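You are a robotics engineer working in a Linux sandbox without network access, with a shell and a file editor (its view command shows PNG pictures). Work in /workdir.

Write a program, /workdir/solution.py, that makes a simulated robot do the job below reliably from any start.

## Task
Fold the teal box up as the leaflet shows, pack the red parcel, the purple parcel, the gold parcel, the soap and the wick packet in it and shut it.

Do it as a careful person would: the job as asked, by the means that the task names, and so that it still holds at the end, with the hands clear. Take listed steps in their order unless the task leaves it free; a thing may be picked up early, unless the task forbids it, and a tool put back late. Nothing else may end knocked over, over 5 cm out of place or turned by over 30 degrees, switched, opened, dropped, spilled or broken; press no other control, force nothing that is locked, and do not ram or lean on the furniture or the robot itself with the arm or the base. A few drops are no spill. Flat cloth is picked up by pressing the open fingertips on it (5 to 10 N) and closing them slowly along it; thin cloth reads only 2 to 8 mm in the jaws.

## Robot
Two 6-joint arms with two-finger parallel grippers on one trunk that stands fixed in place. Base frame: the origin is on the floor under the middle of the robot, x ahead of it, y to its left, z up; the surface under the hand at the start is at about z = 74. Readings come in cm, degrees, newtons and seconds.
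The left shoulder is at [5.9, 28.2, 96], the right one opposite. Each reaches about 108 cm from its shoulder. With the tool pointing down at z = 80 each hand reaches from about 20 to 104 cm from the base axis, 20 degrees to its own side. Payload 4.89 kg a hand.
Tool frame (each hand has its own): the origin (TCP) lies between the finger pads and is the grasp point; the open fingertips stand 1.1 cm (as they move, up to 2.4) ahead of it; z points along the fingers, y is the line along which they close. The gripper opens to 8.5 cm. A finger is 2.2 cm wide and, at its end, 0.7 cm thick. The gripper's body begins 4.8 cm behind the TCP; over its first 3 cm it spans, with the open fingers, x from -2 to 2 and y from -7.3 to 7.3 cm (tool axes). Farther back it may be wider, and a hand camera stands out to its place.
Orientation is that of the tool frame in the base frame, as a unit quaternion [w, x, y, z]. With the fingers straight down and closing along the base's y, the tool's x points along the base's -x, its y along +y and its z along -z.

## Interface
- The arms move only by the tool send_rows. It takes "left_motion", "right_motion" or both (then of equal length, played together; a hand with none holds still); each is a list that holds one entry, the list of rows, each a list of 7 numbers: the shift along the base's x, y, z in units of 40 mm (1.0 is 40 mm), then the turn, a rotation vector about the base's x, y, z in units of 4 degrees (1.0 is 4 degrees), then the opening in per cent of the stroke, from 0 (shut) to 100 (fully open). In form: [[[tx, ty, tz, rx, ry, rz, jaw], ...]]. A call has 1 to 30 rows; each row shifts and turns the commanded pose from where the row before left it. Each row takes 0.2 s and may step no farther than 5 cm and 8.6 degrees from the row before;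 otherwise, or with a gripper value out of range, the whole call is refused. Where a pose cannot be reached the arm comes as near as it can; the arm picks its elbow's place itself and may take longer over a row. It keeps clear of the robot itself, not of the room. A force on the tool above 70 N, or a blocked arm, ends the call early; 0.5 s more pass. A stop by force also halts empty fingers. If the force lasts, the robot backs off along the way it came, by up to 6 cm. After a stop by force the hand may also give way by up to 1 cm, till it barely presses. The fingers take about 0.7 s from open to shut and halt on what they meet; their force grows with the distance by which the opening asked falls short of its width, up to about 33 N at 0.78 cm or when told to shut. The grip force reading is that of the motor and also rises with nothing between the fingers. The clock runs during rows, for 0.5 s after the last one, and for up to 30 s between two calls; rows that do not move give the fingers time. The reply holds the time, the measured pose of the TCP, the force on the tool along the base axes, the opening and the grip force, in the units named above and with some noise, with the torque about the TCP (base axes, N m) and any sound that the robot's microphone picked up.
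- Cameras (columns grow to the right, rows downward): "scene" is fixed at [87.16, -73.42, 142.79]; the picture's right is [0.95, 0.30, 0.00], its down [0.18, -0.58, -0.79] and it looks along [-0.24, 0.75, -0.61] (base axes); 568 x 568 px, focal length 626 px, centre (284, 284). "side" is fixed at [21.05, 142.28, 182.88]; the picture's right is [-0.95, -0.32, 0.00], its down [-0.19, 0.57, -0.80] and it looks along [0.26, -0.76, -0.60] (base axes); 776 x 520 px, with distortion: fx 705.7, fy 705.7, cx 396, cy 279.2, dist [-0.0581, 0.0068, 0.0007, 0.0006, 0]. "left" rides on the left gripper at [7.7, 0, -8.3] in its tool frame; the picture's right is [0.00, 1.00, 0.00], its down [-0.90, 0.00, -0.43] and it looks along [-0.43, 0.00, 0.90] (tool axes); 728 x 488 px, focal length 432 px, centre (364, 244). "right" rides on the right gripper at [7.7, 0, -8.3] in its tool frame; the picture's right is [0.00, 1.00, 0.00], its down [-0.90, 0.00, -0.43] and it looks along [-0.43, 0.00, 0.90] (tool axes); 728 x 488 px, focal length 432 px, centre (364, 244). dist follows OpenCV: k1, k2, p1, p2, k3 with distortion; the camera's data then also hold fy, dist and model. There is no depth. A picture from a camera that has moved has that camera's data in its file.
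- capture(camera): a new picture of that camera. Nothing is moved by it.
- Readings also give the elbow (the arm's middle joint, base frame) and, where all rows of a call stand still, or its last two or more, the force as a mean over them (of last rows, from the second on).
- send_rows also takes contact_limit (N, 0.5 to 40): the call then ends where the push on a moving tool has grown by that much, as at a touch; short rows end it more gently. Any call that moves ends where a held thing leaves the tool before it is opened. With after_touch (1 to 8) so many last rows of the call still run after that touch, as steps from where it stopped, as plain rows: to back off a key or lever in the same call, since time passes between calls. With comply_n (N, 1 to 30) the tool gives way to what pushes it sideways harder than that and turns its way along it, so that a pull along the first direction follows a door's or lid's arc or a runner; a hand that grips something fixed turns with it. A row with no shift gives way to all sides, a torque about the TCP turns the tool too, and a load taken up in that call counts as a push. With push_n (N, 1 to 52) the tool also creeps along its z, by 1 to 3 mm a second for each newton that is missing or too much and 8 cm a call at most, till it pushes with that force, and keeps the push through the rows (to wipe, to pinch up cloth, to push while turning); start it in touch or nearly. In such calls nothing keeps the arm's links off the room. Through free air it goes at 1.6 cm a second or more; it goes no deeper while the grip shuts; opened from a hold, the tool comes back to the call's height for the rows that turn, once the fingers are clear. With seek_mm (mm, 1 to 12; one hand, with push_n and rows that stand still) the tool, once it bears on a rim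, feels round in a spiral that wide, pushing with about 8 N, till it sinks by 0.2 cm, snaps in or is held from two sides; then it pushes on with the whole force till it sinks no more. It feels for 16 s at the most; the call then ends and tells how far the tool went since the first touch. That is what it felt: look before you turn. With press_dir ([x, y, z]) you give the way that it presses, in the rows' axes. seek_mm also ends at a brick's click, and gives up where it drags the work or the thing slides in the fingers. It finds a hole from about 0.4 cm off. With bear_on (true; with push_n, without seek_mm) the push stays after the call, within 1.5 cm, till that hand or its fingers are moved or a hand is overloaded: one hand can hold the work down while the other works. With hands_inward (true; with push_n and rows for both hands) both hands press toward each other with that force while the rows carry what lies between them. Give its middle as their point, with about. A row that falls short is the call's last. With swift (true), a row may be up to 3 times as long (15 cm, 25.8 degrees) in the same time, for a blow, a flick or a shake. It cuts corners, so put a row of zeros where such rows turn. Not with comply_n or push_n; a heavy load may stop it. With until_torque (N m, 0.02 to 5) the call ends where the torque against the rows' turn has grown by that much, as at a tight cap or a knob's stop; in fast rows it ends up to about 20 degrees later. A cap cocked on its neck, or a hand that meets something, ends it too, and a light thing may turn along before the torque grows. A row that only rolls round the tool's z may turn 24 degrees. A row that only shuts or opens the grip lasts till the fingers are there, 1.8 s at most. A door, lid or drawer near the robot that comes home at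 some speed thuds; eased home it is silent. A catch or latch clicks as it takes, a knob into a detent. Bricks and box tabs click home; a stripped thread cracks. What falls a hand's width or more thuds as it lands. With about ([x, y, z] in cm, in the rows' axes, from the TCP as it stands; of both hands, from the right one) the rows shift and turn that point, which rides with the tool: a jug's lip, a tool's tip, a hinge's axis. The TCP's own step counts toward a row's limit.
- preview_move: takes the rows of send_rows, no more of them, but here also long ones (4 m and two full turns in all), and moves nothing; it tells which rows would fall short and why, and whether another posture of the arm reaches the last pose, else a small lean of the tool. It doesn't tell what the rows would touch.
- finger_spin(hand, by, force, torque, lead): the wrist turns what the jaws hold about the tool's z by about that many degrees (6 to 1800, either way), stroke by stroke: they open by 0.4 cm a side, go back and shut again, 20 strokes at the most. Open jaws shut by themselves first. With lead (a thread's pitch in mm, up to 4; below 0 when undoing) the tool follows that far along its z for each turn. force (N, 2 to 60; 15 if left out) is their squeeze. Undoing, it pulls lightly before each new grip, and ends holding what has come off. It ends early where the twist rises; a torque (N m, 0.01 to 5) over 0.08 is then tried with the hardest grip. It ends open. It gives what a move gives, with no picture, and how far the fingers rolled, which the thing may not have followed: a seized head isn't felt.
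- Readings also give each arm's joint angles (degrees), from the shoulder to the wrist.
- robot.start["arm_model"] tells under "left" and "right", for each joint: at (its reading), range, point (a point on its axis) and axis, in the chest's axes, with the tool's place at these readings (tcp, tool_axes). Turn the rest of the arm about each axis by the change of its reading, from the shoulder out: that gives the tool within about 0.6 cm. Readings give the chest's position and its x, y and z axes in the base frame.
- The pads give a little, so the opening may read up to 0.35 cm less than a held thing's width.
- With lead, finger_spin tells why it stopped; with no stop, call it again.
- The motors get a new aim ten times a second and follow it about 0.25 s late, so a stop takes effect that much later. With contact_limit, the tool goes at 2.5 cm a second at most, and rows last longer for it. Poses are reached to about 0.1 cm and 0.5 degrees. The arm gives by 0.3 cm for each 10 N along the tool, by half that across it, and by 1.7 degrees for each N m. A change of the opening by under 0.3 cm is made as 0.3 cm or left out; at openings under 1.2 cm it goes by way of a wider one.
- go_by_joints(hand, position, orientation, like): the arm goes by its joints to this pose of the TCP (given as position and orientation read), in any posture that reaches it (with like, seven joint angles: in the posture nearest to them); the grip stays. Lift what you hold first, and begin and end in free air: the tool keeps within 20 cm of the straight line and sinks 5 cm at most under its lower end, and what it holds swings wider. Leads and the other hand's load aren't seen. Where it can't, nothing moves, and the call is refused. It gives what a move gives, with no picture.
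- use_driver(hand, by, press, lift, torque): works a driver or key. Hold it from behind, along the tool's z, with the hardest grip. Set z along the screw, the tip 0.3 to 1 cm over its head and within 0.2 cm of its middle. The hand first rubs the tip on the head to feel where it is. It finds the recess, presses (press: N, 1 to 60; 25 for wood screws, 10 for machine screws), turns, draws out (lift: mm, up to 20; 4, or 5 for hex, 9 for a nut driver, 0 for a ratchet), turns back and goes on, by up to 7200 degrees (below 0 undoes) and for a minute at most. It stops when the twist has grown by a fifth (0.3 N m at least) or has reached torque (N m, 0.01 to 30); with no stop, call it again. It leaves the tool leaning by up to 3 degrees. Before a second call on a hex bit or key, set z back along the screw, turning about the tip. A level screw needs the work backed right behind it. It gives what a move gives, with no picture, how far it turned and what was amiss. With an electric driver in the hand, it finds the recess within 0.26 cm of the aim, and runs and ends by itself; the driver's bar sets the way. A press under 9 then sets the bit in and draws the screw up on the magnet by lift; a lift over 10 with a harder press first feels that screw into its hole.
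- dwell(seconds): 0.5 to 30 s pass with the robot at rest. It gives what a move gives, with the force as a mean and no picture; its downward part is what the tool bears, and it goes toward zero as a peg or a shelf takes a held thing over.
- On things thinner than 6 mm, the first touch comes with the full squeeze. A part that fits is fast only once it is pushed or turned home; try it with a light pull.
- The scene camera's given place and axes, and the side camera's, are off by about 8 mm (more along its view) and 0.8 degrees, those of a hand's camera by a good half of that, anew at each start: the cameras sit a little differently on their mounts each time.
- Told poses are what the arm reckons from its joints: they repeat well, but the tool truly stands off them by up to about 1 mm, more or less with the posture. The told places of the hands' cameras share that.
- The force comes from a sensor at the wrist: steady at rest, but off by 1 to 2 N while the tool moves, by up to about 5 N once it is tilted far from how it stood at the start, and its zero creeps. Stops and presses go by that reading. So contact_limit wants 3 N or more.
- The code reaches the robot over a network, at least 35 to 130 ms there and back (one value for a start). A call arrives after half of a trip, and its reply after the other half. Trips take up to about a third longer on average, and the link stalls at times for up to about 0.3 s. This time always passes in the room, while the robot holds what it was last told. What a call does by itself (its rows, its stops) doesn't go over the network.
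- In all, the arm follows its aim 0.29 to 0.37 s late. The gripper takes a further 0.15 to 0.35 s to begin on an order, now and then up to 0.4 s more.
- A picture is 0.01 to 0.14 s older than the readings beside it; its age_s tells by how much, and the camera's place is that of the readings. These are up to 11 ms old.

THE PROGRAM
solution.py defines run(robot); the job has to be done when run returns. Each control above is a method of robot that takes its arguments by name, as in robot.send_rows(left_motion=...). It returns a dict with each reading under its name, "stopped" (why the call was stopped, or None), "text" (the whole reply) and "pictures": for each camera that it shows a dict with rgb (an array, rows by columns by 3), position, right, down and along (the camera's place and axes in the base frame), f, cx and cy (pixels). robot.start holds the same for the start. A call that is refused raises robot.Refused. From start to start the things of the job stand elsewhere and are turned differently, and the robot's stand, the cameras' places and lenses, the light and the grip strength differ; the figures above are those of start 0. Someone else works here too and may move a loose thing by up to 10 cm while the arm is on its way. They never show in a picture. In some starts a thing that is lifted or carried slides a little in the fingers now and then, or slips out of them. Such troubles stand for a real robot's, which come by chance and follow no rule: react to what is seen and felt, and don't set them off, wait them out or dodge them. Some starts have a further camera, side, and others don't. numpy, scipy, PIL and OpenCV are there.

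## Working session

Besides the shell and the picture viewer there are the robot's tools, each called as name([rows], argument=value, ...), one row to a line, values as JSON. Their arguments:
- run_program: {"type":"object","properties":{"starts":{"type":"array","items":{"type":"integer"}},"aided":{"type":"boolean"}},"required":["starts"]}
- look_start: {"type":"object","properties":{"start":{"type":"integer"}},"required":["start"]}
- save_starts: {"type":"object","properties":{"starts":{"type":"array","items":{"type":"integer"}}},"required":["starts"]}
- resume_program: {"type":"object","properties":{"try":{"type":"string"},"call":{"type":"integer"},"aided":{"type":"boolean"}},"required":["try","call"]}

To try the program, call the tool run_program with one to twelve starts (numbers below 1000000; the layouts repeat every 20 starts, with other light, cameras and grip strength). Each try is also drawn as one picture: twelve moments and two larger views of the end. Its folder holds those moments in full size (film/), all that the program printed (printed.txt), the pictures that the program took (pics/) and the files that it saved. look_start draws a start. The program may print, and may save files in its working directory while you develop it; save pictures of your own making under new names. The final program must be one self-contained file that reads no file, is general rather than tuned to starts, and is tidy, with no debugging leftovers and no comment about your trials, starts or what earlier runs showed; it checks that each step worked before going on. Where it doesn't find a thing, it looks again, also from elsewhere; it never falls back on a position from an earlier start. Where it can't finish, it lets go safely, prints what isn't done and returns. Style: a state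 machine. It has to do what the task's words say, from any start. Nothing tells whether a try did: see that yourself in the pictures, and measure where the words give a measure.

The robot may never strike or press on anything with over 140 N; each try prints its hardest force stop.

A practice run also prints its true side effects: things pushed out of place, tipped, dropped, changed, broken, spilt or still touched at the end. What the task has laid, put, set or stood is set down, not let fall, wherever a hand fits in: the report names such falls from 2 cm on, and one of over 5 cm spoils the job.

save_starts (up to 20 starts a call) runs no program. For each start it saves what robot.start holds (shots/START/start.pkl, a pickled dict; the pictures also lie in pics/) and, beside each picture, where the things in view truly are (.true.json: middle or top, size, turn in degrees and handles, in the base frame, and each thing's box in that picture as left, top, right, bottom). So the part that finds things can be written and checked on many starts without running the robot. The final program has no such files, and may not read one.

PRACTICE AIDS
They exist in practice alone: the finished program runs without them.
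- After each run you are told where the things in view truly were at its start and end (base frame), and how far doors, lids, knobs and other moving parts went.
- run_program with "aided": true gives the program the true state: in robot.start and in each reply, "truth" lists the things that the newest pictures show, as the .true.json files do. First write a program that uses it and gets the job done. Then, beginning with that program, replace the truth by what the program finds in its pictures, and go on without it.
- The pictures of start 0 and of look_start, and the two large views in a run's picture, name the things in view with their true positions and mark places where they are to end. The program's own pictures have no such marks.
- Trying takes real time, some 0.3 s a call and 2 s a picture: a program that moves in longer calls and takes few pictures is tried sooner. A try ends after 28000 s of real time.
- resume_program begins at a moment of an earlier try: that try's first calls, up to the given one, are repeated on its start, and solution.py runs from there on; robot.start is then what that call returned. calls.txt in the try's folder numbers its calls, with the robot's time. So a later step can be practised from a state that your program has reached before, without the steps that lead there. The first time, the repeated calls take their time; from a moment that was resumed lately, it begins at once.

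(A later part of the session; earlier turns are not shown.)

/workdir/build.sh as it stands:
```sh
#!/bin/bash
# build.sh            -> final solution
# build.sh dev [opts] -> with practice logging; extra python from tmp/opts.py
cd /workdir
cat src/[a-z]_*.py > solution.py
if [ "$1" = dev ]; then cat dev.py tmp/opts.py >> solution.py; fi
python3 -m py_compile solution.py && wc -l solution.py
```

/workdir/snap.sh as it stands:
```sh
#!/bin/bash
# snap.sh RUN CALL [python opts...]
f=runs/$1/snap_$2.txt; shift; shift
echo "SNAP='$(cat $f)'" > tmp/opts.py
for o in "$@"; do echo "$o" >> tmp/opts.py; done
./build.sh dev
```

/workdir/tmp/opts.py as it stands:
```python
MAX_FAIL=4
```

```bash
cd /workdir && sed -n '270,300p' runs/077_start187/calls.txt | tr '\n' ';'; ls runs/077_start187/pics | grep scene; ./snap.sh 077_start187 270 "MAX_FAIL=1" "VERBOSE=True" "TRACE=('bring_lid_up',)" "STOP_AT='swing_lid'" "DWELL=0.5"; sed -i 's/for h in HANDS if h+._motion. in kw\],$/for h in HANDS],/' solution.py; sed -i 's/^VERBOSE=True/VERBOSE=False/' solution.py; grep -n "for h in HANDS\],$" solution.py
```

```text
270 699.9 s capture;271 704.7 s send_rows;272 706.3 s send_rows;273 710.8 s send_rows;274 710.9 s capture;275 713.3 s send_rows;276 715.6 s send_rows;277 717.8 s send_rows;278 719.5 s send_rows;279 723.6 s send_rows;280 723.7 s capture;281 727.0 s send_rows;282 729.3 s send_rows;283 731.1 s send_rows;284 733.2 s send_rows;285 735.2 s send_rows;286 736.7 s send_rows;287 739.0 s send_rows;288 739.1 s capture;289 741.5 s send_rows;290 744.0 s send_rows;291 748.2 s send_rows;292 750.2 s send_rows;293 750.3 s capture;294 753.0 s send_rows;295 755.3 s send_rows;296 757.4 s send_rows;297 759.2 s send_rows;298 763.3 s send_rows;299 763.4 s capture;300 766.8 s send_rows;000_scene.json
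000_scene.png
335_scene.json
335_scene.png
392_scene.json
392_scene.png
1639 solution.py
1559:                    print(f'  #{s.n}', *[f"{h[0]}{np.round(JOB.arms.frame.from_base(out[h+'_position']),1)}F{np.round(JOB.arms.frame.axes.T@np.array(out.get(h+'_mean force') or out[h+'_force']),1)}" for h in HANDS],
```

resume_program(try="077_start187", call=270, aided=true)

```text
start 187: the program ran to its end; ended at 765 s after 46 calls; force stops 0; side effects: gift pack roll is still touched; picture: runs/078_start187/film.png
truly, at the start (base frame, cm): teal box middle [58.5, -14.7, 74.1], turned 19.0 degrees; red parcel middle [71.7, -40.2, 75.7], turned -59.0 degrees; teal box inside top [58.5, -14.5, 74.3], turned 19.0 degrees; purple parcel middle [45.8, -44.7, 75.7], turned 35.0 degrees; gold parcel middle [42.8, 33.1, 75.7], turned 163.0 degrees; soap middle [62.1, -52.1, 75.5], turned -76.0 degrees; wick packet middle [71.6, 16.5, 75.5], turned 32.0 degrees; teal box right back ear middle [68.2, 2.0, 74.1], turned to 0.0 degrees (shut 90.0, open 0.0); teal box right lid wing middle [63.2, 13.5, 74.1], turned to 0.0 degrees (shut 90.0, open 0.0); teal box back wall middle [54.4, -2.7, 74.1], turned to -0.0 degrees (shut 90.0, open 0.0); teal box lid middle [50.4, 8.7, 74.1], turned to 0.0 degrees (shut 90.0, open 0.0); teal box right side middle [72.4, -9.9, 74.1], turned to 0.0 degrees (shut 90.0, open 0.0); leaflet middle [89.2, -5.9, 87.3], turned -83.0 degrees; teal box inner wall middle [64.5, -31.8, 74.1], turned to 0.0 degrees (shut 90.0, open 0.0); teal box wall top middle [63.6, -29.2, 74.1], turned to -0.0 degrees (shut 90.0, open 0.0); teal box front wall middle [62.7, -26.6, 74.1], turned to -0.0 degrees (shut 90.0, open 0.0)
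truly, at the end (base frame, cm): teal box middle [59.2, -12.7, 74.1], turned 17.0 degrees; red parcel middle [66.6, -12.4, 76.0], turned -73.0 degrees; teal box inside top [59.2, -12.5, 74.3], turned 17.0 degrees; purple parcel middle [59.9, -14.8, 76.0], turned 107.0 degrees; gold parcel middle [53.1, -16.7, 76.0], turned 107.0 degrees; soap middle [61.7, -5.7, 75.8], turned -163.0 degrees; wick packet middle [53.2, -8.4, 75.8], turned 17.0 degrees; teal box wall top middle [62.1, -22.0, 79.1], turned to 84.5 degrees (shut 90.0, open 0.0); teal box inner wall middle [62.0, -21.7, 76.7], turned to 94.6 degrees (shut 90.0, open 0.0); teal box front wall middle [62.2, -22.4, 76.6], turned to 90.5 degrees (shut 90.0, open 0.0); teal box lid flap middle [51.1, 13.9, 90.2], turned to 102.8 degrees (shut 90.0, open 0.0); teal box left front ear middle [53.3, -24.8, 76.6], turned to 90.0 degrees (shut 90.0, open 0.0); teal box right front ear middle [71.0, -19.3, 76.7], turned to 90.7 degrees (shut 90.0, open 0.0); teal box left side middle [47.6, -16.3, 76.6], turned to 89.8 degrees (shut 90.0, open 0.0); teal box right side middle [70.9, -9.1, 76.6], turned to 89.0 degrees (shut 90.0, open 0.0); teal box lid middle [52.8, 8.1, 82.9], turned to 2.5 degrees (shut 90.0, open 0.0)
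truly, parts that move: teal box right back ear turns from 90 (shut) to 0 (open) degrees: 0 at the start, -27.9 to 163.1 on the way, 96.6 at the end; teal box right lid wing turns from 90 (shut) to 0 (open) degrees: 0 at the start, 0 to 172 on the way, 101.7 at the end; teal box back wall turns from 90 (shut) to 0 (open) degrees: -0 at the start, -1 to 31.9 on the way, 0 at the end; teal box lid turns from 90 (shut) to 0 (open) degrees: 0 at the start, 0 to 15.5 on the way, 2.5 at the end; teal box right side turns from 90 (shut) to 0 (open) degrees: 0 at the start, 0 to 146.2 on the way, 89 at the end; teal box inner wall turns from 90 (shut) to 0 (open) degrees: 0 at the start, 0 to 108 on the way, 94.6 at the end; teal box wall top turns from 90 (shut) to 0 (open) degrees: -0 at the start, -0 to 98.4 on the way, 84.5 at the end; teal box front wall turns from 90 (shut) to 0 (open) degrees: -0 at the start, -0 to 90.5 on the way, 90.5 at the end
2 -0.5] r[ 0.1 22.5  2.3]F[ 6.3 -3.7 30.4] box[-0.  -0.2] -1 t0 fwing=102 nwing=39 flap=103
  #274 l[-6.  46.  28.4]F[-0.4  0.1 -0.6] r[-0.4 22.8  3.9]F[ 1.1 -0.1 -0.8] box[-0.  -0.2] -1 t0 fwing=102 nwing=39 flap=103
  #276 l[-6.  46.  28.4]F[-1.  -0.3 -0.7] r[  0.  -11.3  19.7]F[ 0.2  1.  -0.9] box[-0.  -0.2] -1 t0 
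  #279 l[-6.4 46.1 28.4]F[-1.6  0.3 -0.6] r[ -0.  -10.3  12.3]F[ 0.8  1.1 -1.4] box[-0.1 -0. ] -0 t0 
  #281 l[-6.4 46.1 28.4]F[-1.7  0.2 -0.8] r[  0.  -10.2   8.3]F[-0.2  1.2  0. ] box[-0.1 -0. ] -0 t0 
  #283 l[-6.4 46.1 28.4]F[-1.5  0.2 -0.5] r[  0.1 -10.2   7.6]F[-1.9  1.5  9.5] box[-0.1 -0. ] -0 t0 
  #285 l[-6.4 46.1 28.4]F[-1.5  0.2 -0.5] r[  0.1 -10.2   7.6]F[ 0.   2.5 11.2] box[-0.1 -0. ] -0 t0 
  #287 l[-0.  34.2 21.8]F[-0.4  0.4 -0.1] r[  0.1 -10.2   7.6]F[ 0.2  2.6 11.1] box[-0.1 -0. ] -0 t0 flap=103
[0]  #290 l[ 0.1 36.5  6.9]F[-0.2  0.  -0.8] r[  0.1 -10.3   7.6]F[-0.1  1.7 12. ] box[-0.  -0.1] -1 t0 flap=103
  #292 l[ 0.1 36.5  3.1]F[-0.5  0.4 -0.4] r[  0.1 -10.3   7.6]F[ 0.2  2.2 11.5] box[-0.  -0.1] -1 t0 fwing=102 flap=103
  #294 l[ 0.1 36.4  2.4]F[-1.4  0.8  3.8] r[  0.1 -10.3   7.6]F[ 0.5  2.4 11.1] box[-0.  -0.1] -1 t0 fwing=102 flap=103
  #296 l[ 0.1 35.5  2.5]F[-0.9  5.6  1.1] r[  0.1 -10.3   7.6]F[ 0.3  2.  11.1] box[-0.  -0.1] -1 t0 fwing=102 flap=103
  #298 l[-0.3 35.4  2.8]F[1.  7.6 1.3] r[  0.1 -10.4   7.6]F[ 0.4 -0.7 11.3] box[ 0.1 -0.2] -1 t0 fwing=102 nwing=39 flap=103
  #300 l[-0.6 35.3  2.8]F[ 0.4  7.4 -1.3] r[  0.1 -10.4   7.6]F[ 0.3 -1.2 11.3] box[ 0.  -0.3] -1 t0 fwing=102 nwing=39 flap=103
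  #302 l[-0.2 27.3 19.1]F[-0.2  2.  -1. ] r[  0.  -10.5   7.6]F[-1.5 -1.7 11.9] box[ 0.  -0.6] -1 t0 fwing=102 flap=103 lid=7
  #304 l[ 0.1  8.6 22.6]F[-0.3  1.4 -0.8] r[  0.  -10.4   7.6]F[-1.6 -1.2 12.1] box[ 0.  -0.6] -1 t0 fwing=102 nwing=39 flap=103 lid=12
  #306 l[ 0.1  8.6 22.6]F[-0.4  1.4 -0.8] r[  0.  -10.4   7.6]F[-1.5 -1.1 12.1] box[ 0.  -0.6] -1 t0 fwing=102 nwing=39 flap=103 lid=12
  #308 l[ 0.  13.8 22.9]F[-0.9  1.  -0.7] r[  0.  -10.4   7.6]F[-1.8 -1.  12.4] box[ 0.  -0.6] -1 t0 fwing=102 nwing=39 flap=103 lid=9
  #310 l[-0.1 37.5 16.6]F[-0.5  1.6 -0.8] r[  0.  -10.4   7.6]F[-1.4 -0.8 12.1] box[ 0.  -0.6] -1 t0 flap=103 lid=2
  #312 l[ 0.  34.3 22.4]F[-0.8  0.5 -0.7] r[  0.  -10.4   7.6]F[-1.3 -0.5 12.2] box[ 0.  -0.6] -1 t0 flap=103 lid=2
[38]  #315 l[-0.2 34.6 22.4]F[-0.8  0.4 -0.8] r[  0.1 -10.1   7.6]F[-1.3 -0.5 12.1] box[ 0.  -0.3] -0 t0 flap=103 lid=2
END t764 flap=103 lid=2 top=84 inner=95 ffear=91
```

```bash
cd /workdir && ./snap.sh 077_start187 270 "MAX_FAIL=1" "DWELL=0.5" "def FIRST(job):
    arms = job.arms
    job.park(LEFT)
    def box():
        T = {t['name']: t for t in job.robot.capture(camera='scene')['truth']}
        return arms.frame.from_base(T['teal box']['centre'])[:2].round(1), T.get('teal box front wall', {}).get('now'), T.get('teal box wall top', {}).get('now')
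    for force in (12, 20, 26) * 4:
        try:
            job.look(FRONT_VIEW)
            job.hold(RIGHT, WALL_TOP, down(90, 8, 90), force)
            job.box.values.update(back=0, lid=0)
            job.look(LID_VIEW, 'back')
            a = box()
            job.raise_long(LEFT, PANELS['back'].point(0, 0), Y, LID_LENGTH, 0, down(-90), 1.5)
            print(force, a, box(), arms.force(RIGHT))
            arms.travel({LEFT: [arms.aim(LEFT, vec(0, 9, -6)), arms.aim(LEFT, vec(0, 12, 8))]}, step=1.5)
            job.press(LEFT, vec(0, 25, CARD), down(0, 10, 90), 8, guard=12)
            arms.move(LEFT, arms.aim(LEFT), wait=4)
            job.release(LEFT); job.park(LEFT)
        except Trouble as t:
            print(force, t); job.let_go()
    return None"
```

```text
1658 solution.py
```

resume_program(try="077_start187", call=270, aided=true)

```text
start 187: the program crashed; ended at 704 s after 1 calls; force stops 0; side effects: gift pack lid is still touched; picture: runs/079_start187/film.png
truly, at the start (base frame, cm): teal box middle [58.5, -14.7, 74.1], turned 19.0 degrees; red parcel middle [71.7, -40.2, 75.7], turned -59.0 degrees; teal box inside top [58.5, -14.5, 74.3], turned 19.0 degrees; purple parcel middle [45.8, -44.7, 75.7], turned 35.0 degrees; gold parcel middle [42.8, 33.1, 75.7], turned 163.0 degrees; soap middle [62.1, -52.1, 75.5], turned -76.0 degrees; wick packet middle [71.6, 16.5, 75.5], turned 32.0 degrees; teal box right back ear middle [68.2, 2.0, 74.1], turned to 0.0 degrees (shut 90.0, open 0.0); teal box right lid wing middle [63.2, 13.5, 74.1], turned to 0.0 degrees (shut 90.0, open 0.0); teal box back wall middle [54.4, -2.7, 74.1], turned to -0.0 degrees (shut 90.0, open 0.0); teal box lid middle [50.4, 8.7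, 74.1], turned to 0.0 degrees (shut 90.0, open 0.0); teal box right side middle [72.4, -9.9, 74.1], turned to 0.0 degrees (shut 90.0, open 0.0); leaflet middle [89.2, -5.9, 87.3], turned -83.0 degrees; teal box inner wall middle [64.5, -31.8, 74.1], turned to 0.0 degrees (shut 90.0, open 0.0); teal box wall top middle [63.6, -29.2, 74.1], turned to -0.0 degrees (shut 90.0, open 0.0); teal box front wall middle [62.7, -26.6, 74.1], turned to -0.0 degrees (shut 90.0, open 0.0)
truly, at the end (base frame, cm): teal box middle [59.0, -12.3, 74.1], turned 17.0 degrees; red parcel middle [66.3, -11.9, 76.0], turned -72.0 degrees; teal box inside top [59.0, -12.1, 74.3], turned 17.0 degrees; purple parcel middle [59.7, -14.4, 76.0], turned 107.0 degrees; gold parcel middle [52.9, -16.3, 76.0], turned 107.0 degrees; soap middle [61.5, -5.3, 75.8], turned -163.0 degrees; wick packet middle [52.9, -7.9, 75.8], turned 17.0 degrees; teal box lid middle [51.6, 11.4, 74.1], turned to 0.1 degrees (shut 90.0, open 0.0); teal box back wall middle [55.2, -0.2, 74.1], turned to -0.1 degrees (shut 90.0, open 0.0); teal box lid flap middle [48.9, 20.1, 76.1], turned to 102.8 degrees (shut 90.0, open 0.0); teal box right lid wing middle [62.3, 15.0, 76.0], turned to 101.8 degrees (shut 90.0, open 0.0); teal box left lid wing middle [38.9, 7.7, 75.4], turned to 39.0 degrees (shut 90.0, open 0.0); teal box left back ear middle [47.2, -6.0, 76.6], turned to 96.2 degrees (shut 90.0, open 0.0); teal box right back ear middle [65.2, -0.4, 76.6], turned to 96.6 degrees (shut 90.0, open 0.0); teal box left side middle [47.4, -15.9, 76.6], turned to 89.8 degrees (shut 90.0, open 0.0); teal box right side middle [70.6, -8.6, 76.6], turned to 88.9 degrees (shut 90.0, open 0.0)
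truly, parts that move: teal box right back ear turns from 90 (shut) to 0 (open) degrees: 0 at the start, 0 to 96.6 on the way, 96.6 at the end; teal box right lid wing turns from 90 (shut) to 0 (open) degrees: 0 at the start, 0 to 101.8 on the way, 101.8 at the end; teal box back wall turns from 90 (shut) to 0 (open) degrees: -0 at the start, -0.1 to -0 on the way, -0.1 at the end; teal box lid turns from 90 (shut) to 0 (open) degrees: 0 at the start, 0 to 0.1 on the way, 0.1 at the end; teal box right side turns from 90 (shut) to 0 (open) degrees: 0 at the start, 0 to 88.9 on the way, 88.9 at the end; teal box inner wall turns from 90 (shut) to 0 (open) degrees: 0 at the start, 0 to 0 on the way, 0 at the end; teal box wall top turns from 90 (shut) to 0 (open) degrees: -0 at the start, -0 to -0 on the way, -0 at the end; teal box front wall turns from 90 (shut) to 0 (open) degrees: -0 at the start, -0 to -0 on the way, -0 at the end
Traceback (most recent call last):
  File "solution.py", line 1614, in run
    if FIRST: state = FIRST(job)
                      ~~~~~^^^^^
  File "solution.py", line 1639, in FIRST
    job.park(LEFT)
    ~~~~~~~~^^^^^^
  File "solution.py", line 869, in park
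    self.fly({hand: at(spots[hand], down()) for hand in hands})
    ~~~~~~~~^^^^^^^^^^^^^^^^^^^^^^^^^^^^^^^^^^^^^^^^^^^^^^^^^^^
  File "solution.py", line 857, in fly
    self.arms.travel({hand: self.route(hand, goal) for hand, goal in goals.items()})
    ~~~~~~~~~~~~~~~~^^^^^^^^^^^^^^^^^^^^^^^^^^^^^^^^^^^^^^^^^^^^^^^^^^^^^^^^^^^^^^^^
  File "solution.py", line 238, in travel
    stopped = self.go(paths, wait=0.4, **options)
  File "solution.py", line 214, in go
    self.reading = self.robot.send_rows(**motions, **options)
                   ~~~~~~~~~~~~~~~~~~~~^^^^^^^^^^^^^^^^^^^^^^
  File "solution.py", line 1556, in call
    if JOB.now == 'tuck_wing' and 'left_motion' in kw and 'right_motion' in kw: print(f"z{JOB.arms.force(LEFT)[2] * 0 + (JOB.arms.frame.axes.T@np.array(out.get('left_mean force') or out['left_force']))[2]:.0f}", end='')
       ^^^^^^^
AttributeError: 'Job' object has no attribute 'now'
```

```bash
cd /workdir && ls && cat snap.sh && cat build.sh && wc -l src/*.py && grep -n "hold_front_wall" -A14 src/h_job.py | head -80
```

```text
__pycache__
build.sh
dev.py
fake.py
fakeall.sh
kin.py
lib0.py
lib1.py
mk.sh
pics
runs
shots
snap.sh
solution.py
src
start0
tmp
tools.py
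vlib.py
#!/bin/bash
# snap.sh RUN CALL [python opts...]
f=runs/$1/snap_$2.txt; shift; shift
echo "SNAP='$(cat $f)'" > tmp/opts.py
for o in "$@"; do echo "$o" >> tmp/opts.py; done
./build.sh dev
#!/bin/bash
# build.sh            -> final solution
# build.sh dev [opts] -> with practice logging; extra python from tmp/opts.py
cd /workdir
cat src/[a-z]_*.py > solution.py
if [ "$1" = dev ]; then cat dev.py tmp/opts.py >> solution.py; fi
python3 -m py_compile solution.py && wc -l solution.py
  241 src/a_base.py
   65 src/b_blank.py
  239 src/c_vision.py
  131 src/d_items.py
   58 src/e_room.py
   69 src/f_paths.py
  239 src/g_hands.py
  474 src/h_job.py
   16 src/z_run.py
 1532 total
373:    def hold_front_wall(self):
374-        if not self.holds(RIGHT, WALL_TOP):
375-            self.look(FRONT_VIEW)
376-            self.hold(RIGHT, WALL_TOP, down(90, 8, 90), 12)
377-
378-    def bring_lid_up(self):
379-        self.park(LEFT)
380:        self.hold_front_wall()
381-        self.swing_back_wall(3)
382-        return self.swing_lid
383-
384-    def swing_lid(self):
385-        """The left hand takes the lid by its far edge, past the upright."""
386:        self.hold_front_wall()
387-        turn = straddle_turn(28)
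388-        behind = straddling(25, 0, 18, 13.2, turn, 1.5)
389-        self.fly({LEFT: shifted(behind, vec(0, 4, 4))})
390-        self.arms.move(LEFT, behind, *(straddling(back, lid, radius, 13.2, turn) for back, lid, radius in (
391-            (35, 0, 17), (50, 8, 16.5), (70, 12, 16), (85, 15, 14.5), (90, 20, 14), (90, 28, 14))), step=1.2)
392-        self.arms.move(LEFT, straddling(90, 28, 14, 11.98, turn), step=0.5, wait=5)
393-        self.box.values.update(back=90, lid=28)
394-        self.look(FRONT_VIEW)
395-        if abs(sum(self.look(SIDE_VIEW, 'back', 'lid', earlier=[self.seen])) - 118) > 10:
396-            raise Trouble('the lid has not come along')
397-        return self.tuck_wing
398-
399-    def tuck_wing(self):
400-        """The right hand bends the springy wing in while the left one lowers the lid till the wing is inside."""
```

```bash
cd /workdir && cat src/a_base.py src/g_hands.py
```

```text
"""Fold the teal mailer box, pack five things in it and shut it.

Lengths are in cm, angles in degrees, forces in N.  Moves are written in the
box frame: its origin is on the table under the middle of the box floor, u runs
along the front wall away from the robot, v runs toward the lid and z is up.
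"""
import collections
import contextlib
import math
import re

import cv2
import numpy as np
from scipy.optimize import least_squares
from scipy.spatial.transform import Rotation

LEFT, RIGHT = HANDS = ('left', 'right')
X, Y, Z = np.eye(3)
TABLE = 74.0
TRIES = 4


class Trouble(Exception):
    """A step did not do what it should."""


class OutOfReach(Trouble):
    """An arm fell short of a pose."""


# --------------------------------------------------------------------- geometry

def vec(*parts):
    return np.array(parts, float)


def unit(v):
    return np.asarray(v, float) / np.linalg.norm(v)


def cos_sin(angle):
    return math.cos(math.radians(angle)), math.sin(math.radians(angle))


def rot(axis, angle):
    return Rotation.from_rotvec(unit(axis) * math.radians(angle)).as_matrix()


def wrap(angle, period=360):
    return (angle + period / 2) % period - period / 2


def down(yaw=0, tilt=0, toward=0):
    """Tool pointing down, rolled by yaw, its tip then swung toward a bearing."""
    bearing = vec(*cos_sin(toward), 0)
    return rot(np.cross(bearing, Z), tilt) @ rot(Z, yaw) @ np.diag([-1., 1., -1.])


class Frame:
    """An upright frame, given by its origin and yaw in the base frame."""

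    def __init__(self, origin, yaw):
        self.origin, self.yaw, self.axes = np.array(origin, float), yaw, rot(Z, yaw)

    def to_base(self, points):
        return self.origin + np.asarray(points, float) @ self.axes.T

    def from_base(self, points):
        return (np.asarray(points, float) - self.origin) @ self.axes


# ------------------------------------------------------------------ the gripper

STROKE = 8.5
TIP = vec(0, 0, 2.36)
SHUT_FINGERS = np.array([[x, y * half, z] for x in (-1.1, 1.1) for y in (-1, 1)
                         for half, z in ((0.7, 2.36), (1.5, 1.46))])


def tip_length(opening):
    """How far the fingertips stand ahead of the TCP."""
    return float(np.interp(opening, [0, 2, 4, 6, 8.5], [2.36, 2.33, 2.15, 1.85, 1.15]))


def fingertip(opening, side):
    """Corners of one open fingertip in the tool frame."""
    return np.array([[x, side * (opening / 2 + y), tip_length(opening)]
                     for x in (-1.1, 1.1) for y in (0, 0.7)])


def at(point, turn, offset=TIP, opening=0):
    """Waypoint that puts the tool point `offset` on `point`."""
    return np.asarray(point, float) - turn @ offset, turn, opening


def touching(point, normal, turn, gap=0):
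    """Waypoint that rests the shut fingers on a plane, centred on `point`."""
    depth = np.max(-((SHUT_FINGERS - TIP) @ turn.T) @ normal)
    return at(point + normal * (depth + gap), turn)


def shifted(waypoint, shift):
    return (waypoint[0] + np.asarray(shift, float), *waypoint[1:])


def between(start, waypoints, step, swing):
    """The waypoints, with as many others put in as keep each shift and turn within step and swing."""
    (position, turn, _), path = start, []
    for goal, goal_turn, opening in waypoints:
        shift, twist = goal - position, Rotation.from_matrix(goal_turn @ turn.T).as_rotvec()
        count = math.ceil(max(1, np.linalg.norm(shift) / step, np.degrees(np.linalg.norm(twist)) / swing))
        path += [(position + shift * share, Rotation.from_rotvec(twist * share).as_matrix() @ turn, opening)
                 for share in np.arange(1, count + 1) / count]
        position, turn = goal, goal_turn
    return path


# --------------------------------------------------------------------- the arms

SHOULDERS = {LEFT: vec(6, 42, 96), RIGHT: vec(6, -42, 96)}
WRIST, REACH = 26, 90


def overreach(hand, tips, turn):
    """By how much the wrist would lie beyond the arm's easy reach (base frame)."""
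    return np.linalg.norm(tips - WRIST * turn[:, 2] - SHOULDERS[hand], axis=-1) - REACH


def cramp(hand, tips, turn):
    """By how much the forearm's end would come nearer to the shoulder than the elbow can fold (base frame)."""
    x, y, z = (tips - WRIST * turn[:, 2] - SHOULDERS[hand]).T
    bearing = np.arctan2(y, x) + np.sign(SHOULDERS[hand][1]) * np.arcsin(13.4 / np.hypot(x, y).clip(13.4))
    cos, sin = np.cos(bearing), np.sin(bearing)
    pitch = np.arctan2(turn[0, 2] * cos + turn[1, 2] * sin, -turn[2, 2])
    return 20 - np.hypot(x * cos + y * sin - 10 * np.cos(pitch), z - 10 * np.sin(pitch))


class Arms:
    """Turns waypoints (position, turn, opening) in the box frame into rows."""

    GIVE = 0.034

    def __init__(self, robot):
        self.robot, self.reading = robot, robot.start
        self.frame = Frame((0, 0, 0), 0)
        self.aims, self.openings, self.clicks = {}, {}, 0
        for hand in HANDS:
            self.settle(hand)
            width = min(STROKE, self.reading[hand + '_grip_width'])
            self.openings[hand] = width if width > 0.3 else 0

    def measured(self, hand):
        w, x, y, z = self.reading[hand + '_orientation']
        return (np.array(self.reading[hand + '_position'], float),
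                Rotation.from_quat([x, y, z, w]).as_matrix())

    def settle(self, hand):
        """Take the measured pose as the one that the next rows start from."""
        self.aims[hand] = self.measured(hand)

    def position(self, hand):
        return self.frame.from_base(self.measured(hand)[0])

    def tip(self, hand):
        position, turn = self.measured(hand)
        return self.frame.from_base(position + turn @ TIP)

    def grips(self, hand):
        return self.openings[hand] > 3 and self.reading[hand + '_grip_force'] > 1

    def aim(self, hand, shift=(0, 0, 0)):
        position, turn = self.aims[hand]
        return self.frame.from_base(position) + shift, self.frame.axes.T @ turn, self.openings[hand]

    def force(self, hand):
        force = self.reading.get(hand + '_mean force') or self.reading[hand + '_force']
        return self.frame.axes.T @ np.array(force, float)

    def leaning(self, hand, waypoint, pivot=TIP):
        """The waypoint, leant about a tool point toward or away from the shoulder as far as the arm needs."""
        position, turn, opening = waypoint
        point = position + turn @ pivot
        axis = np.cross(point - self.frame.from_base(SHOULDERS[hand]), Z)
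        for strain, lean in ((overreach, 1), (cramp, -1)):
            for _ in range(40):
                if strain(hand, self.frame.to_base(position + turn @ TIP), self.frame.axes @ turn) < 0:
                    break
                position, turn, _ = at(point, rot(axis, lean) @ turn, pivot)
        return position, turn, opening

    def poses(self, hand, path, step, swing):
        path = [self.leaning(hand, waypoint) for waypoint in between(self.aim(hand), path, step, swing)]
        return between(self.aim(hand), path, 4.9, 8.5)

    def rows(self, hand, poses):
        rows = []
        for position, turn, opening in poses:
            position, turn = self.frame.to_base(position), self.frame.axes @ turn
            last_position, last_turn = self.aims[hand]
            twist = Rotation.from_matrix(turn @ last_turn.T).as_rotvec(degrees=True)
            jaw = np.clip(100 * opening / STROKE, 0, 100)
            rows.append([float(value) for value in (*(position - last_position) / 4, *twist / 4, jaw)])
            self.aims[hand], self.openings[hand] = (position, turn), opening
        return rows

    def go(self, paths, step=4.5, swing=8.0, wait=0.0, carrying=False, **options):
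        """Play the paths {hand: waypoints} together; tell whether a touch or a slip ended them."""
        poses = {hand: self.poses(hand, path, step, swing) for hand, path in paths.items()}
        count = max(map(len, poses.values())) + round(wait / 0.2)
        poses = {hand: path + path[-1:] * (count - len(path)) for hand, path in poses.items()}
        done = 0
        while done < count:
            motions = {hand + '_motion': [self.rows(hand, path[done:done + 30])] for hand, path in poses.items()}
            self.reading = self.robot.send_rows(**motions, **options)
            stop, text = self.reading['stopped'], self.reading['text']
            self.clicks += sum(line.count('click') for line in text.split('\n') if line.startswith('heard'))
            if stop or 'out of reach' in text or 'push_n' in options:
                for hand in paths:
                    self.settle(hand)
            if not stop:
                if 'out of reach' in text:
                    raise OutOfReach('a pose is out of reach')
                done += 30
            elif 'held thing' in stop and not carrying:
                row = re.search(r'row (\d+)', stop)
                done += max(1, int(row.group(1)) - 1) if row else 30
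            elif 'held thing' in stop or 'as was asked' in stop:
                return True
            else:
                raise Trouble(stop)
        return False

    def move(self, hand, *waypoints, **options):
        return self.go({hand: waypoints}, **options)

    def travel(self, paths, **options):
        """Move through free air and come to rest."""
        stopped = self.go(paths, wait=0.4, **options)
        for hand in paths:
            self.settle(hand)
        return stopped


# ------------------------------------------------------------- what the hands do

CAMERA = vec(7.7, 0, -8.3)
DOWNWARD = [0, 0, -1]
GRIP_DEPTH = 1.7
OTHER = {LEFT: RIGHT, RIGHT: LEFT}


def raised(waypoint, surface, least=8.5):
    """The waypoint, with the fingertips lifted to the least height and clear of the surface points."""
    tip = waypoint[0] + waypoint[1] @ TIP
    aside = np.linalg.norm(surface[:, :2] - tip[:2], axis=1)
    height = max(least, tip[2], np.max(surface[:, 2] + 3.4 - 2 * np.maximum(0, aside - 9)))
    return shifted(waypoint, Z * (height - tip[2]))


class Hands:
    """The moves that the steps are made of."""

    def __init__(self, robot):
        self.robot, self.arms = robot, Arms(robot)
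        self.mounts = {hand: np.zeros(6) for hand in HANDS}
        self.box, self.items = Box(68, 0), packing_list()
        self.holding = dict.fromkeys(HANDS)

    def picture(self, hand):
        return Picture(self.robot.capture(camera=hand)['pictures'][hand], self.mounts[hand])

    def view(self, hand, camera, turn):
        """Waypoint with the camera at that place, or as near it as can see the same."""
        return self.arms.leaning(hand, at(camera, turn, CAMERA), CAMERA + Z * camera[2])

    def hover(self, hand, point, turn, distance, opening):
        return self.arms.leaning(hand, at(point, turn, Z * distance, opening), Z * distance)

    def route(self, hand, *goals, least=8.5):
        """Waypoints that rise, pass round the other hand and by the goals, and come down to the last one."""
        start, held = self.arms.aim(hand), self.holding[OTHER[hand]]
        middle, (_, turn, opening) = (start[0] + goals[0][0]) / 2, goals[0]
        if held is not None and start[0][0] * goals[0][0][0] < -25:
            middle[:2] = 0, held[1] + (17 if hand == LEFT else -14)
            goals = (middle, turn, opening), *goals
        elif start[1][:, 0] @ turn[:, 0] < -0.4:
            goals = (middle, down(), opening), *goals
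        surface = np.vstack([self.box.surface(), *(self.arms.frame.from_base(item.footprint()) + Z * item.size[2]
                                                   for item in self.items if item.place is not None)])
        return [raised(waypoint, surface, least) for waypoint in (start, *between(start, goals, 4, 7))] + [goals[-1]]

    def fly(self, goals):
        for hand in goals:
            self.release(hand)
        self.arms.travel({hand: self.route(hand, goal) for hand, goal in goals.items()})

    def land(self, hand, goal, guard=4.0):
        """Fly to the goal, feeling for anything in the way over the last part; give the force read in free air."""
        self.fly({hand: shifted(goal, Z * guard)})
        free = self.arms.force(hand)
        if self.arms.move(hand, goal, contact_limit=6):
            raise Trouble('the %s hand met something on its way down' % hand)
        return free

    def park(self, *hands):
        spots = {LEFT: vec(-6, 46, 26), RIGHT: vec(-6, -30, 20)}
        self.fly({hand: at(spots[hand], down()) for hand in hands})

    def press(self, hand, spot, turn, force, guard=4.0, **options):
        """Set the shut fingers on a spot and press straight down."""
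        free = self.land(hand, touching(spot, Z, turn, 0.5), guard)
        self.arms.move(hand, self.arms.aim(hand), wait=1.2, push_n=force, press_dir=DOWNWARD, **options)
        self.holding[hand] = spot
        return self.arms.force(hand) - free

    def hold(self, hand, spot, turn, force=30, guard=4.0):
        """Keep the box down on the table with one hand."""
        push = self.press(hand, spot, turn, force, guard, bear_on=True)
        self.arms.move(hand, self.arms.aim(hand, Arms.GIVE * push * (1, 1, 0)),
                       wait=0.8, push_n=force, press_dir=DOWNWARD, bear_on=True)
        if abs(self.arms.position(hand)[2] - touching(spot, Z, turn)[0][2]) > 0.6:
            raise Trouble('the %s hand does not rest on the box' % hand)

    def holds(self, hand, spot):
        return self.holding[hand] is not None and np.allclose(self.holding[hand], spot)

    def check_holds(self):
        for hand, spot in self.holding.items():
            if spot is not None and np.linalg.norm(self.arms.tip(hand) - spot) > 3:
                raise Trouble('the box has moved under the %s hand' % hand)

    def drag(self, hand, spot, turn, shift, force):
        """Slide a thing over the table under the fingertips, which creep over it by a fifth of the way."""
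        self.press(hand, spot, turn, force)
        self.arms.move(hand, self.arms.aim(hand, 1.2 * shift), step=0.5, push_n=force, press_dir=DOWNWARD)
        self.release(hand)

    def release(self, hand):
        if self.holding[hand] is not None:
            self.holding[hand] = None
            self.arms.travel({hand: [self.arms.aim(hand, Z * 3)]}, step=1.5)

    def pick_up_edge(self, hand, hinge, out, length, turn, along, rise, push):
        """Get a finger under the edge of a flat panel.

        One open finger feels for the table and glides up to the edge just clear of it, since it would
        judder if it rubbed.  It lifts the edge by friction while the hand rolls, so that the other finger
        stays low and can slip under.  Gives that finger's turn, tool point and place on the hinge, and
        the panel's length as felt.
        """
        opening, bias, frame = 2.5, 4, self.arms.frame
        half = opening / 2 + 0.7
        roll = math.degrees(math.asin(rise / (2 * half)))
        if cramp(hand, frame.to_base(hinge + out * length), frame.axes @ rot(np.cross(along, Z), roll) @ turn) > -1:
            along = -along
        face, side = -1.1 * np.sign(turn[:, 0] @ out), np.sign(turn[:, 1] @ along)
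        lifter, prop = (vec(face, sign * side * half, tip_length(opening)) for sign in (1, -1))
        lifting = rot(np.cross(out, along), bias) @ turn

        def lifter_at(radius, height, share=0):
            return at(hinge + out * radius + along * half + Z * height,
                      rot(np.cross(along, Z), roll * share) @ lifting, lifter, opening)

        def feel(*waypoints):
            if self.arms.move(hand, *waypoints, step=0.3, wait=0.4, contact_limit=35):
                raise Trouble('the %s hand is stuck at the edge of the card' % hand)
            return self.arms.position(hand) + lifting @ lifter - hinge

        self.land(hand, lifter_at(length + 0.8, 0.7))
        ground = feel(lifter_at(length + 0.8, -0.12))[2]
        felt = feel(lifter_at(length + 0.8, ground + 0.02), lifter_at(length - push, ground + 0.02)) @ out
        self.arms.move(hand, *(lifter_at(math.sqrt(felt ** 2 - (rise * share) ** 2) - push, rise * share, share)
                               for share in (0.25, 0.5, 0.75, 1)), step=0.3, wait=0.4)
        propping = rot(np.cross(along, Z), roll) @ rot(np.cross(out, along), -bias / 2) @ turn
        under = hinge + out * (math.sqrt(felt ** 2 - rise ** 2) - push) - along * half + Z * ground
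        self.arms.move(hand, at(under, propping, prop, opening), step=0.3, swing=3, wait=0.4)
        return (propping, prop, opening), hinge - along * half, felt

    def fold_short(self, hand, name, spot, turn, along, top, wait, radius, rise):
        """Raise a short panel from the table and bend it on to `top`, since it springs half way back."""
        panel, now = PANELS[name], self.box.values[name]
        hinge, out = panel.point(spot, 0), panel.out
        if now < 25:
            (propping, prop, opening), root, felt = self.pick_up_edge(
                hand, hinge, out, panel.length * cos_sin(now)[0], turn, along, rise, 0.4)
            felt /= cos_sin(now)[0]
            path = [at(edge_at(root, out, felt, angle) - Z * 0.9 - out * np.interp(angle, [30, 60], [0.4, 0]),
                       propping, prop, opening) for angle in (15, 20, 25, 30, 35, 40, 50)]
            now = 50
        else:
            now = min(now, 80)
            self.land(hand, behind_edge(hinge, out, panel.length, now, turn, 1.2))
            path = []
        path += [behind_edge(hinge, out, panel.length, angle, turn) for angle in range(30, 91, 10) if angle > now]
        path += [on_panel(name, spot, np.interp(angle, [90, 130], [panel.length - 1.2, radius]), {name: angle}, turn)
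                 for angle in [*range(100, round(top), 10), top] if angle > 90]
        self.arms.move(hand, *path, step=0.7, wait=wait)
        back = [on_panel(name, spot, radius + 0.5, {name: angle}, turn) for angle in (140, 120, 100) if angle < top]
        clear = behind_edge(hinge, out, panel.length, 70 if top > 120 else 35, turn)
        self.arms.travel({hand: [*back, clear, shifted(clear, Z * 4)]}, step=1.2)

    def raise_long(self, hand, hinge, out, length, now, turn, depth):
        """Raise the far edge of a long run of panels from where it is now to 50 degrees."""
        if now < 9:
            (turn, finger, opening), hinge, length = self.pick_up_edge(
                hand, hinge, out, length * cos_sin(now)[0], turn, X, 0.9, 0.3)
            length, first = length / cos_sin(now)[0], 0
        else:
            finger, opening, first = TIP - 1.1 * X * np.sign(turn[:, 0] @ out), 0, min(40, now - 4)
        path = []
        for angle in (4, 6, 8, 11, 14, 17, 20, 25, 30, 35, 40, 50):
            edge = edge_at(hinge, out, length - 0.1, angle) - out * np.interp(angle, [15, 30], [0.3, 0])
            lean = rot(np.cross(Z, out), 25 if first else np.interp(angle, [5, 17.5], [0, 25]))
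            if angle >= first and edge[2] > depth + 0.2:
                path.append(at(edge, lean @ turn, finger - Z * depth, opening))
        if first:
            self.land(hand, shifted(path[0], out * 2.5))
        self.arms.move(hand, *path, step=0.8)

    def fold_ear(self, hand, side, end, top):
        """Bend an ear in and on to `top`, since it springs back."""
        self.land(hand, on_ear(side, end, -55), guard=5)
        self.arms.move(hand, *(on_ear(side, end, angle) for angle in [*range(-40, top, 15), top]), step=1, wait=6.4)
        back = [on_ear(side, end, angle) for angle in (130, 110, 90, 70, 55)]
        self.arms.travel({hand: [*back, shifted(back[-1], Z * 4)]}, step=1.5)

    def take(self, hand, item, tips, turn, grip, guard):
        """Feel the way in till the fingertips stand on either side of the item, and close them."""
        in_box = np.all(np.abs(tips[:2]) < 12)
        gripping = at(tips, turn, Z * tip_length(grip), grip + (1.2 if in_box else 2))
        self.arms.travel({hand: [shifted(gripping, -guard * turn[:, 2])]})
        if self.arms.move(hand, gripping, contact_limit=4):
            raise Trouble('the fingers met something beside the %s' % item.name)
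        item.laid = False
        self.arms.move(hand, (*gripping[:2], grip), wait=0.8)
        self.check_grip(hand, item)

    def check_grip(self, hand, item):
        if not self.arms.grips(hand):
            raise Trouble('the %s is not in the fingers' % item.name)

    def set_down(self, hand, item, place, turn):
        """Carry the held item low to a place and lower it till it touches; tell whether it got all the way."""
        arms = self.arms
        start, held, opening = arms.aim(hand)
        rest, tip = place + Z * (item.size[2] - GRIP_DEPTH), Z * tip_length(opening)
        drawn_in = vec(min(start[0], 12), *start[1:]), held, opening
        item.place = None
        path = self.route(hand, drawn_in, at(rest + Z * 5.5, turn, tip, opening), least=4)
        item.place = arms.frame.to_base(start * (1, 1, 0))
        if not arms.travel({hand: path}, carrying=True):
            arms.move(hand, at(rest - Z * 0.5, turn, tip, opening), contact_limit=4, carrying=True)
        here = arms.position(hand) + turn @ tip
        overrun = 0 if arms.grips(hand) else min(0.5, 8 / math.dist(start, here))
        item.place = arms.frame.to_base((here + overrun * (start - here)) * (1, 1, 0))
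        self.check_grip(hand, item)
        return here[2] < rest[2] + 0.7

    def lay_flat(self, hand, item, middle, axes, place):
        """Take an item as it lies and lay it flat; one that can only be held by top and bottom is tipped over."""
        across, face = np.argmin(np.abs(axes[2]) + (item.size > 7) + Z * 0.2), axes[:, HEIGHT]
        grip, closing = item.size[across] - item.squeeze, axes[:, across] * np.sign(axes[1, across])
        sideways = unit(np.cross(face + Z, closing))
        turn = np.column_stack([sideways, closing, np.cross(sideways, closing)])
        self.fly({hand: self.hover(hand, middle, turn, 12, grip + 2)})
        self.take(hand, item, middle - Z * 0.3, turn, grip, guard=7)
        tipping = across == HEIGHT
        righted = rot(np.cross(face, Z), math.degrees(math.acos(face[2])) - 40 * tipping) @ turn
        lifted = self.arms.aim(hand, Z * 6)
        self.arms.travel({hand: [lifted, (lifted[0], righted, grip)]})
        self.check_grip(hand, item)
        if not self.set_down(hand, item, place + Z * (1.2 if tipping else 0.3), righted):
            raise Trouble('the %s does not come down flat' % item.name)
        self.open_fingers(hand)

    def open_fingers(self, hand):
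        """Let go of what rests on something, and draw back clear of it."""
        position, turn, opening = self.arms.aim(hand)
        self.arms.move(hand, (position, turn, min(STROKE, opening + 1.0)), wait=0.6)
        self.arms.travel({hand: [self.arms.aim(hand, -5 * turn[:, 2])]})
```

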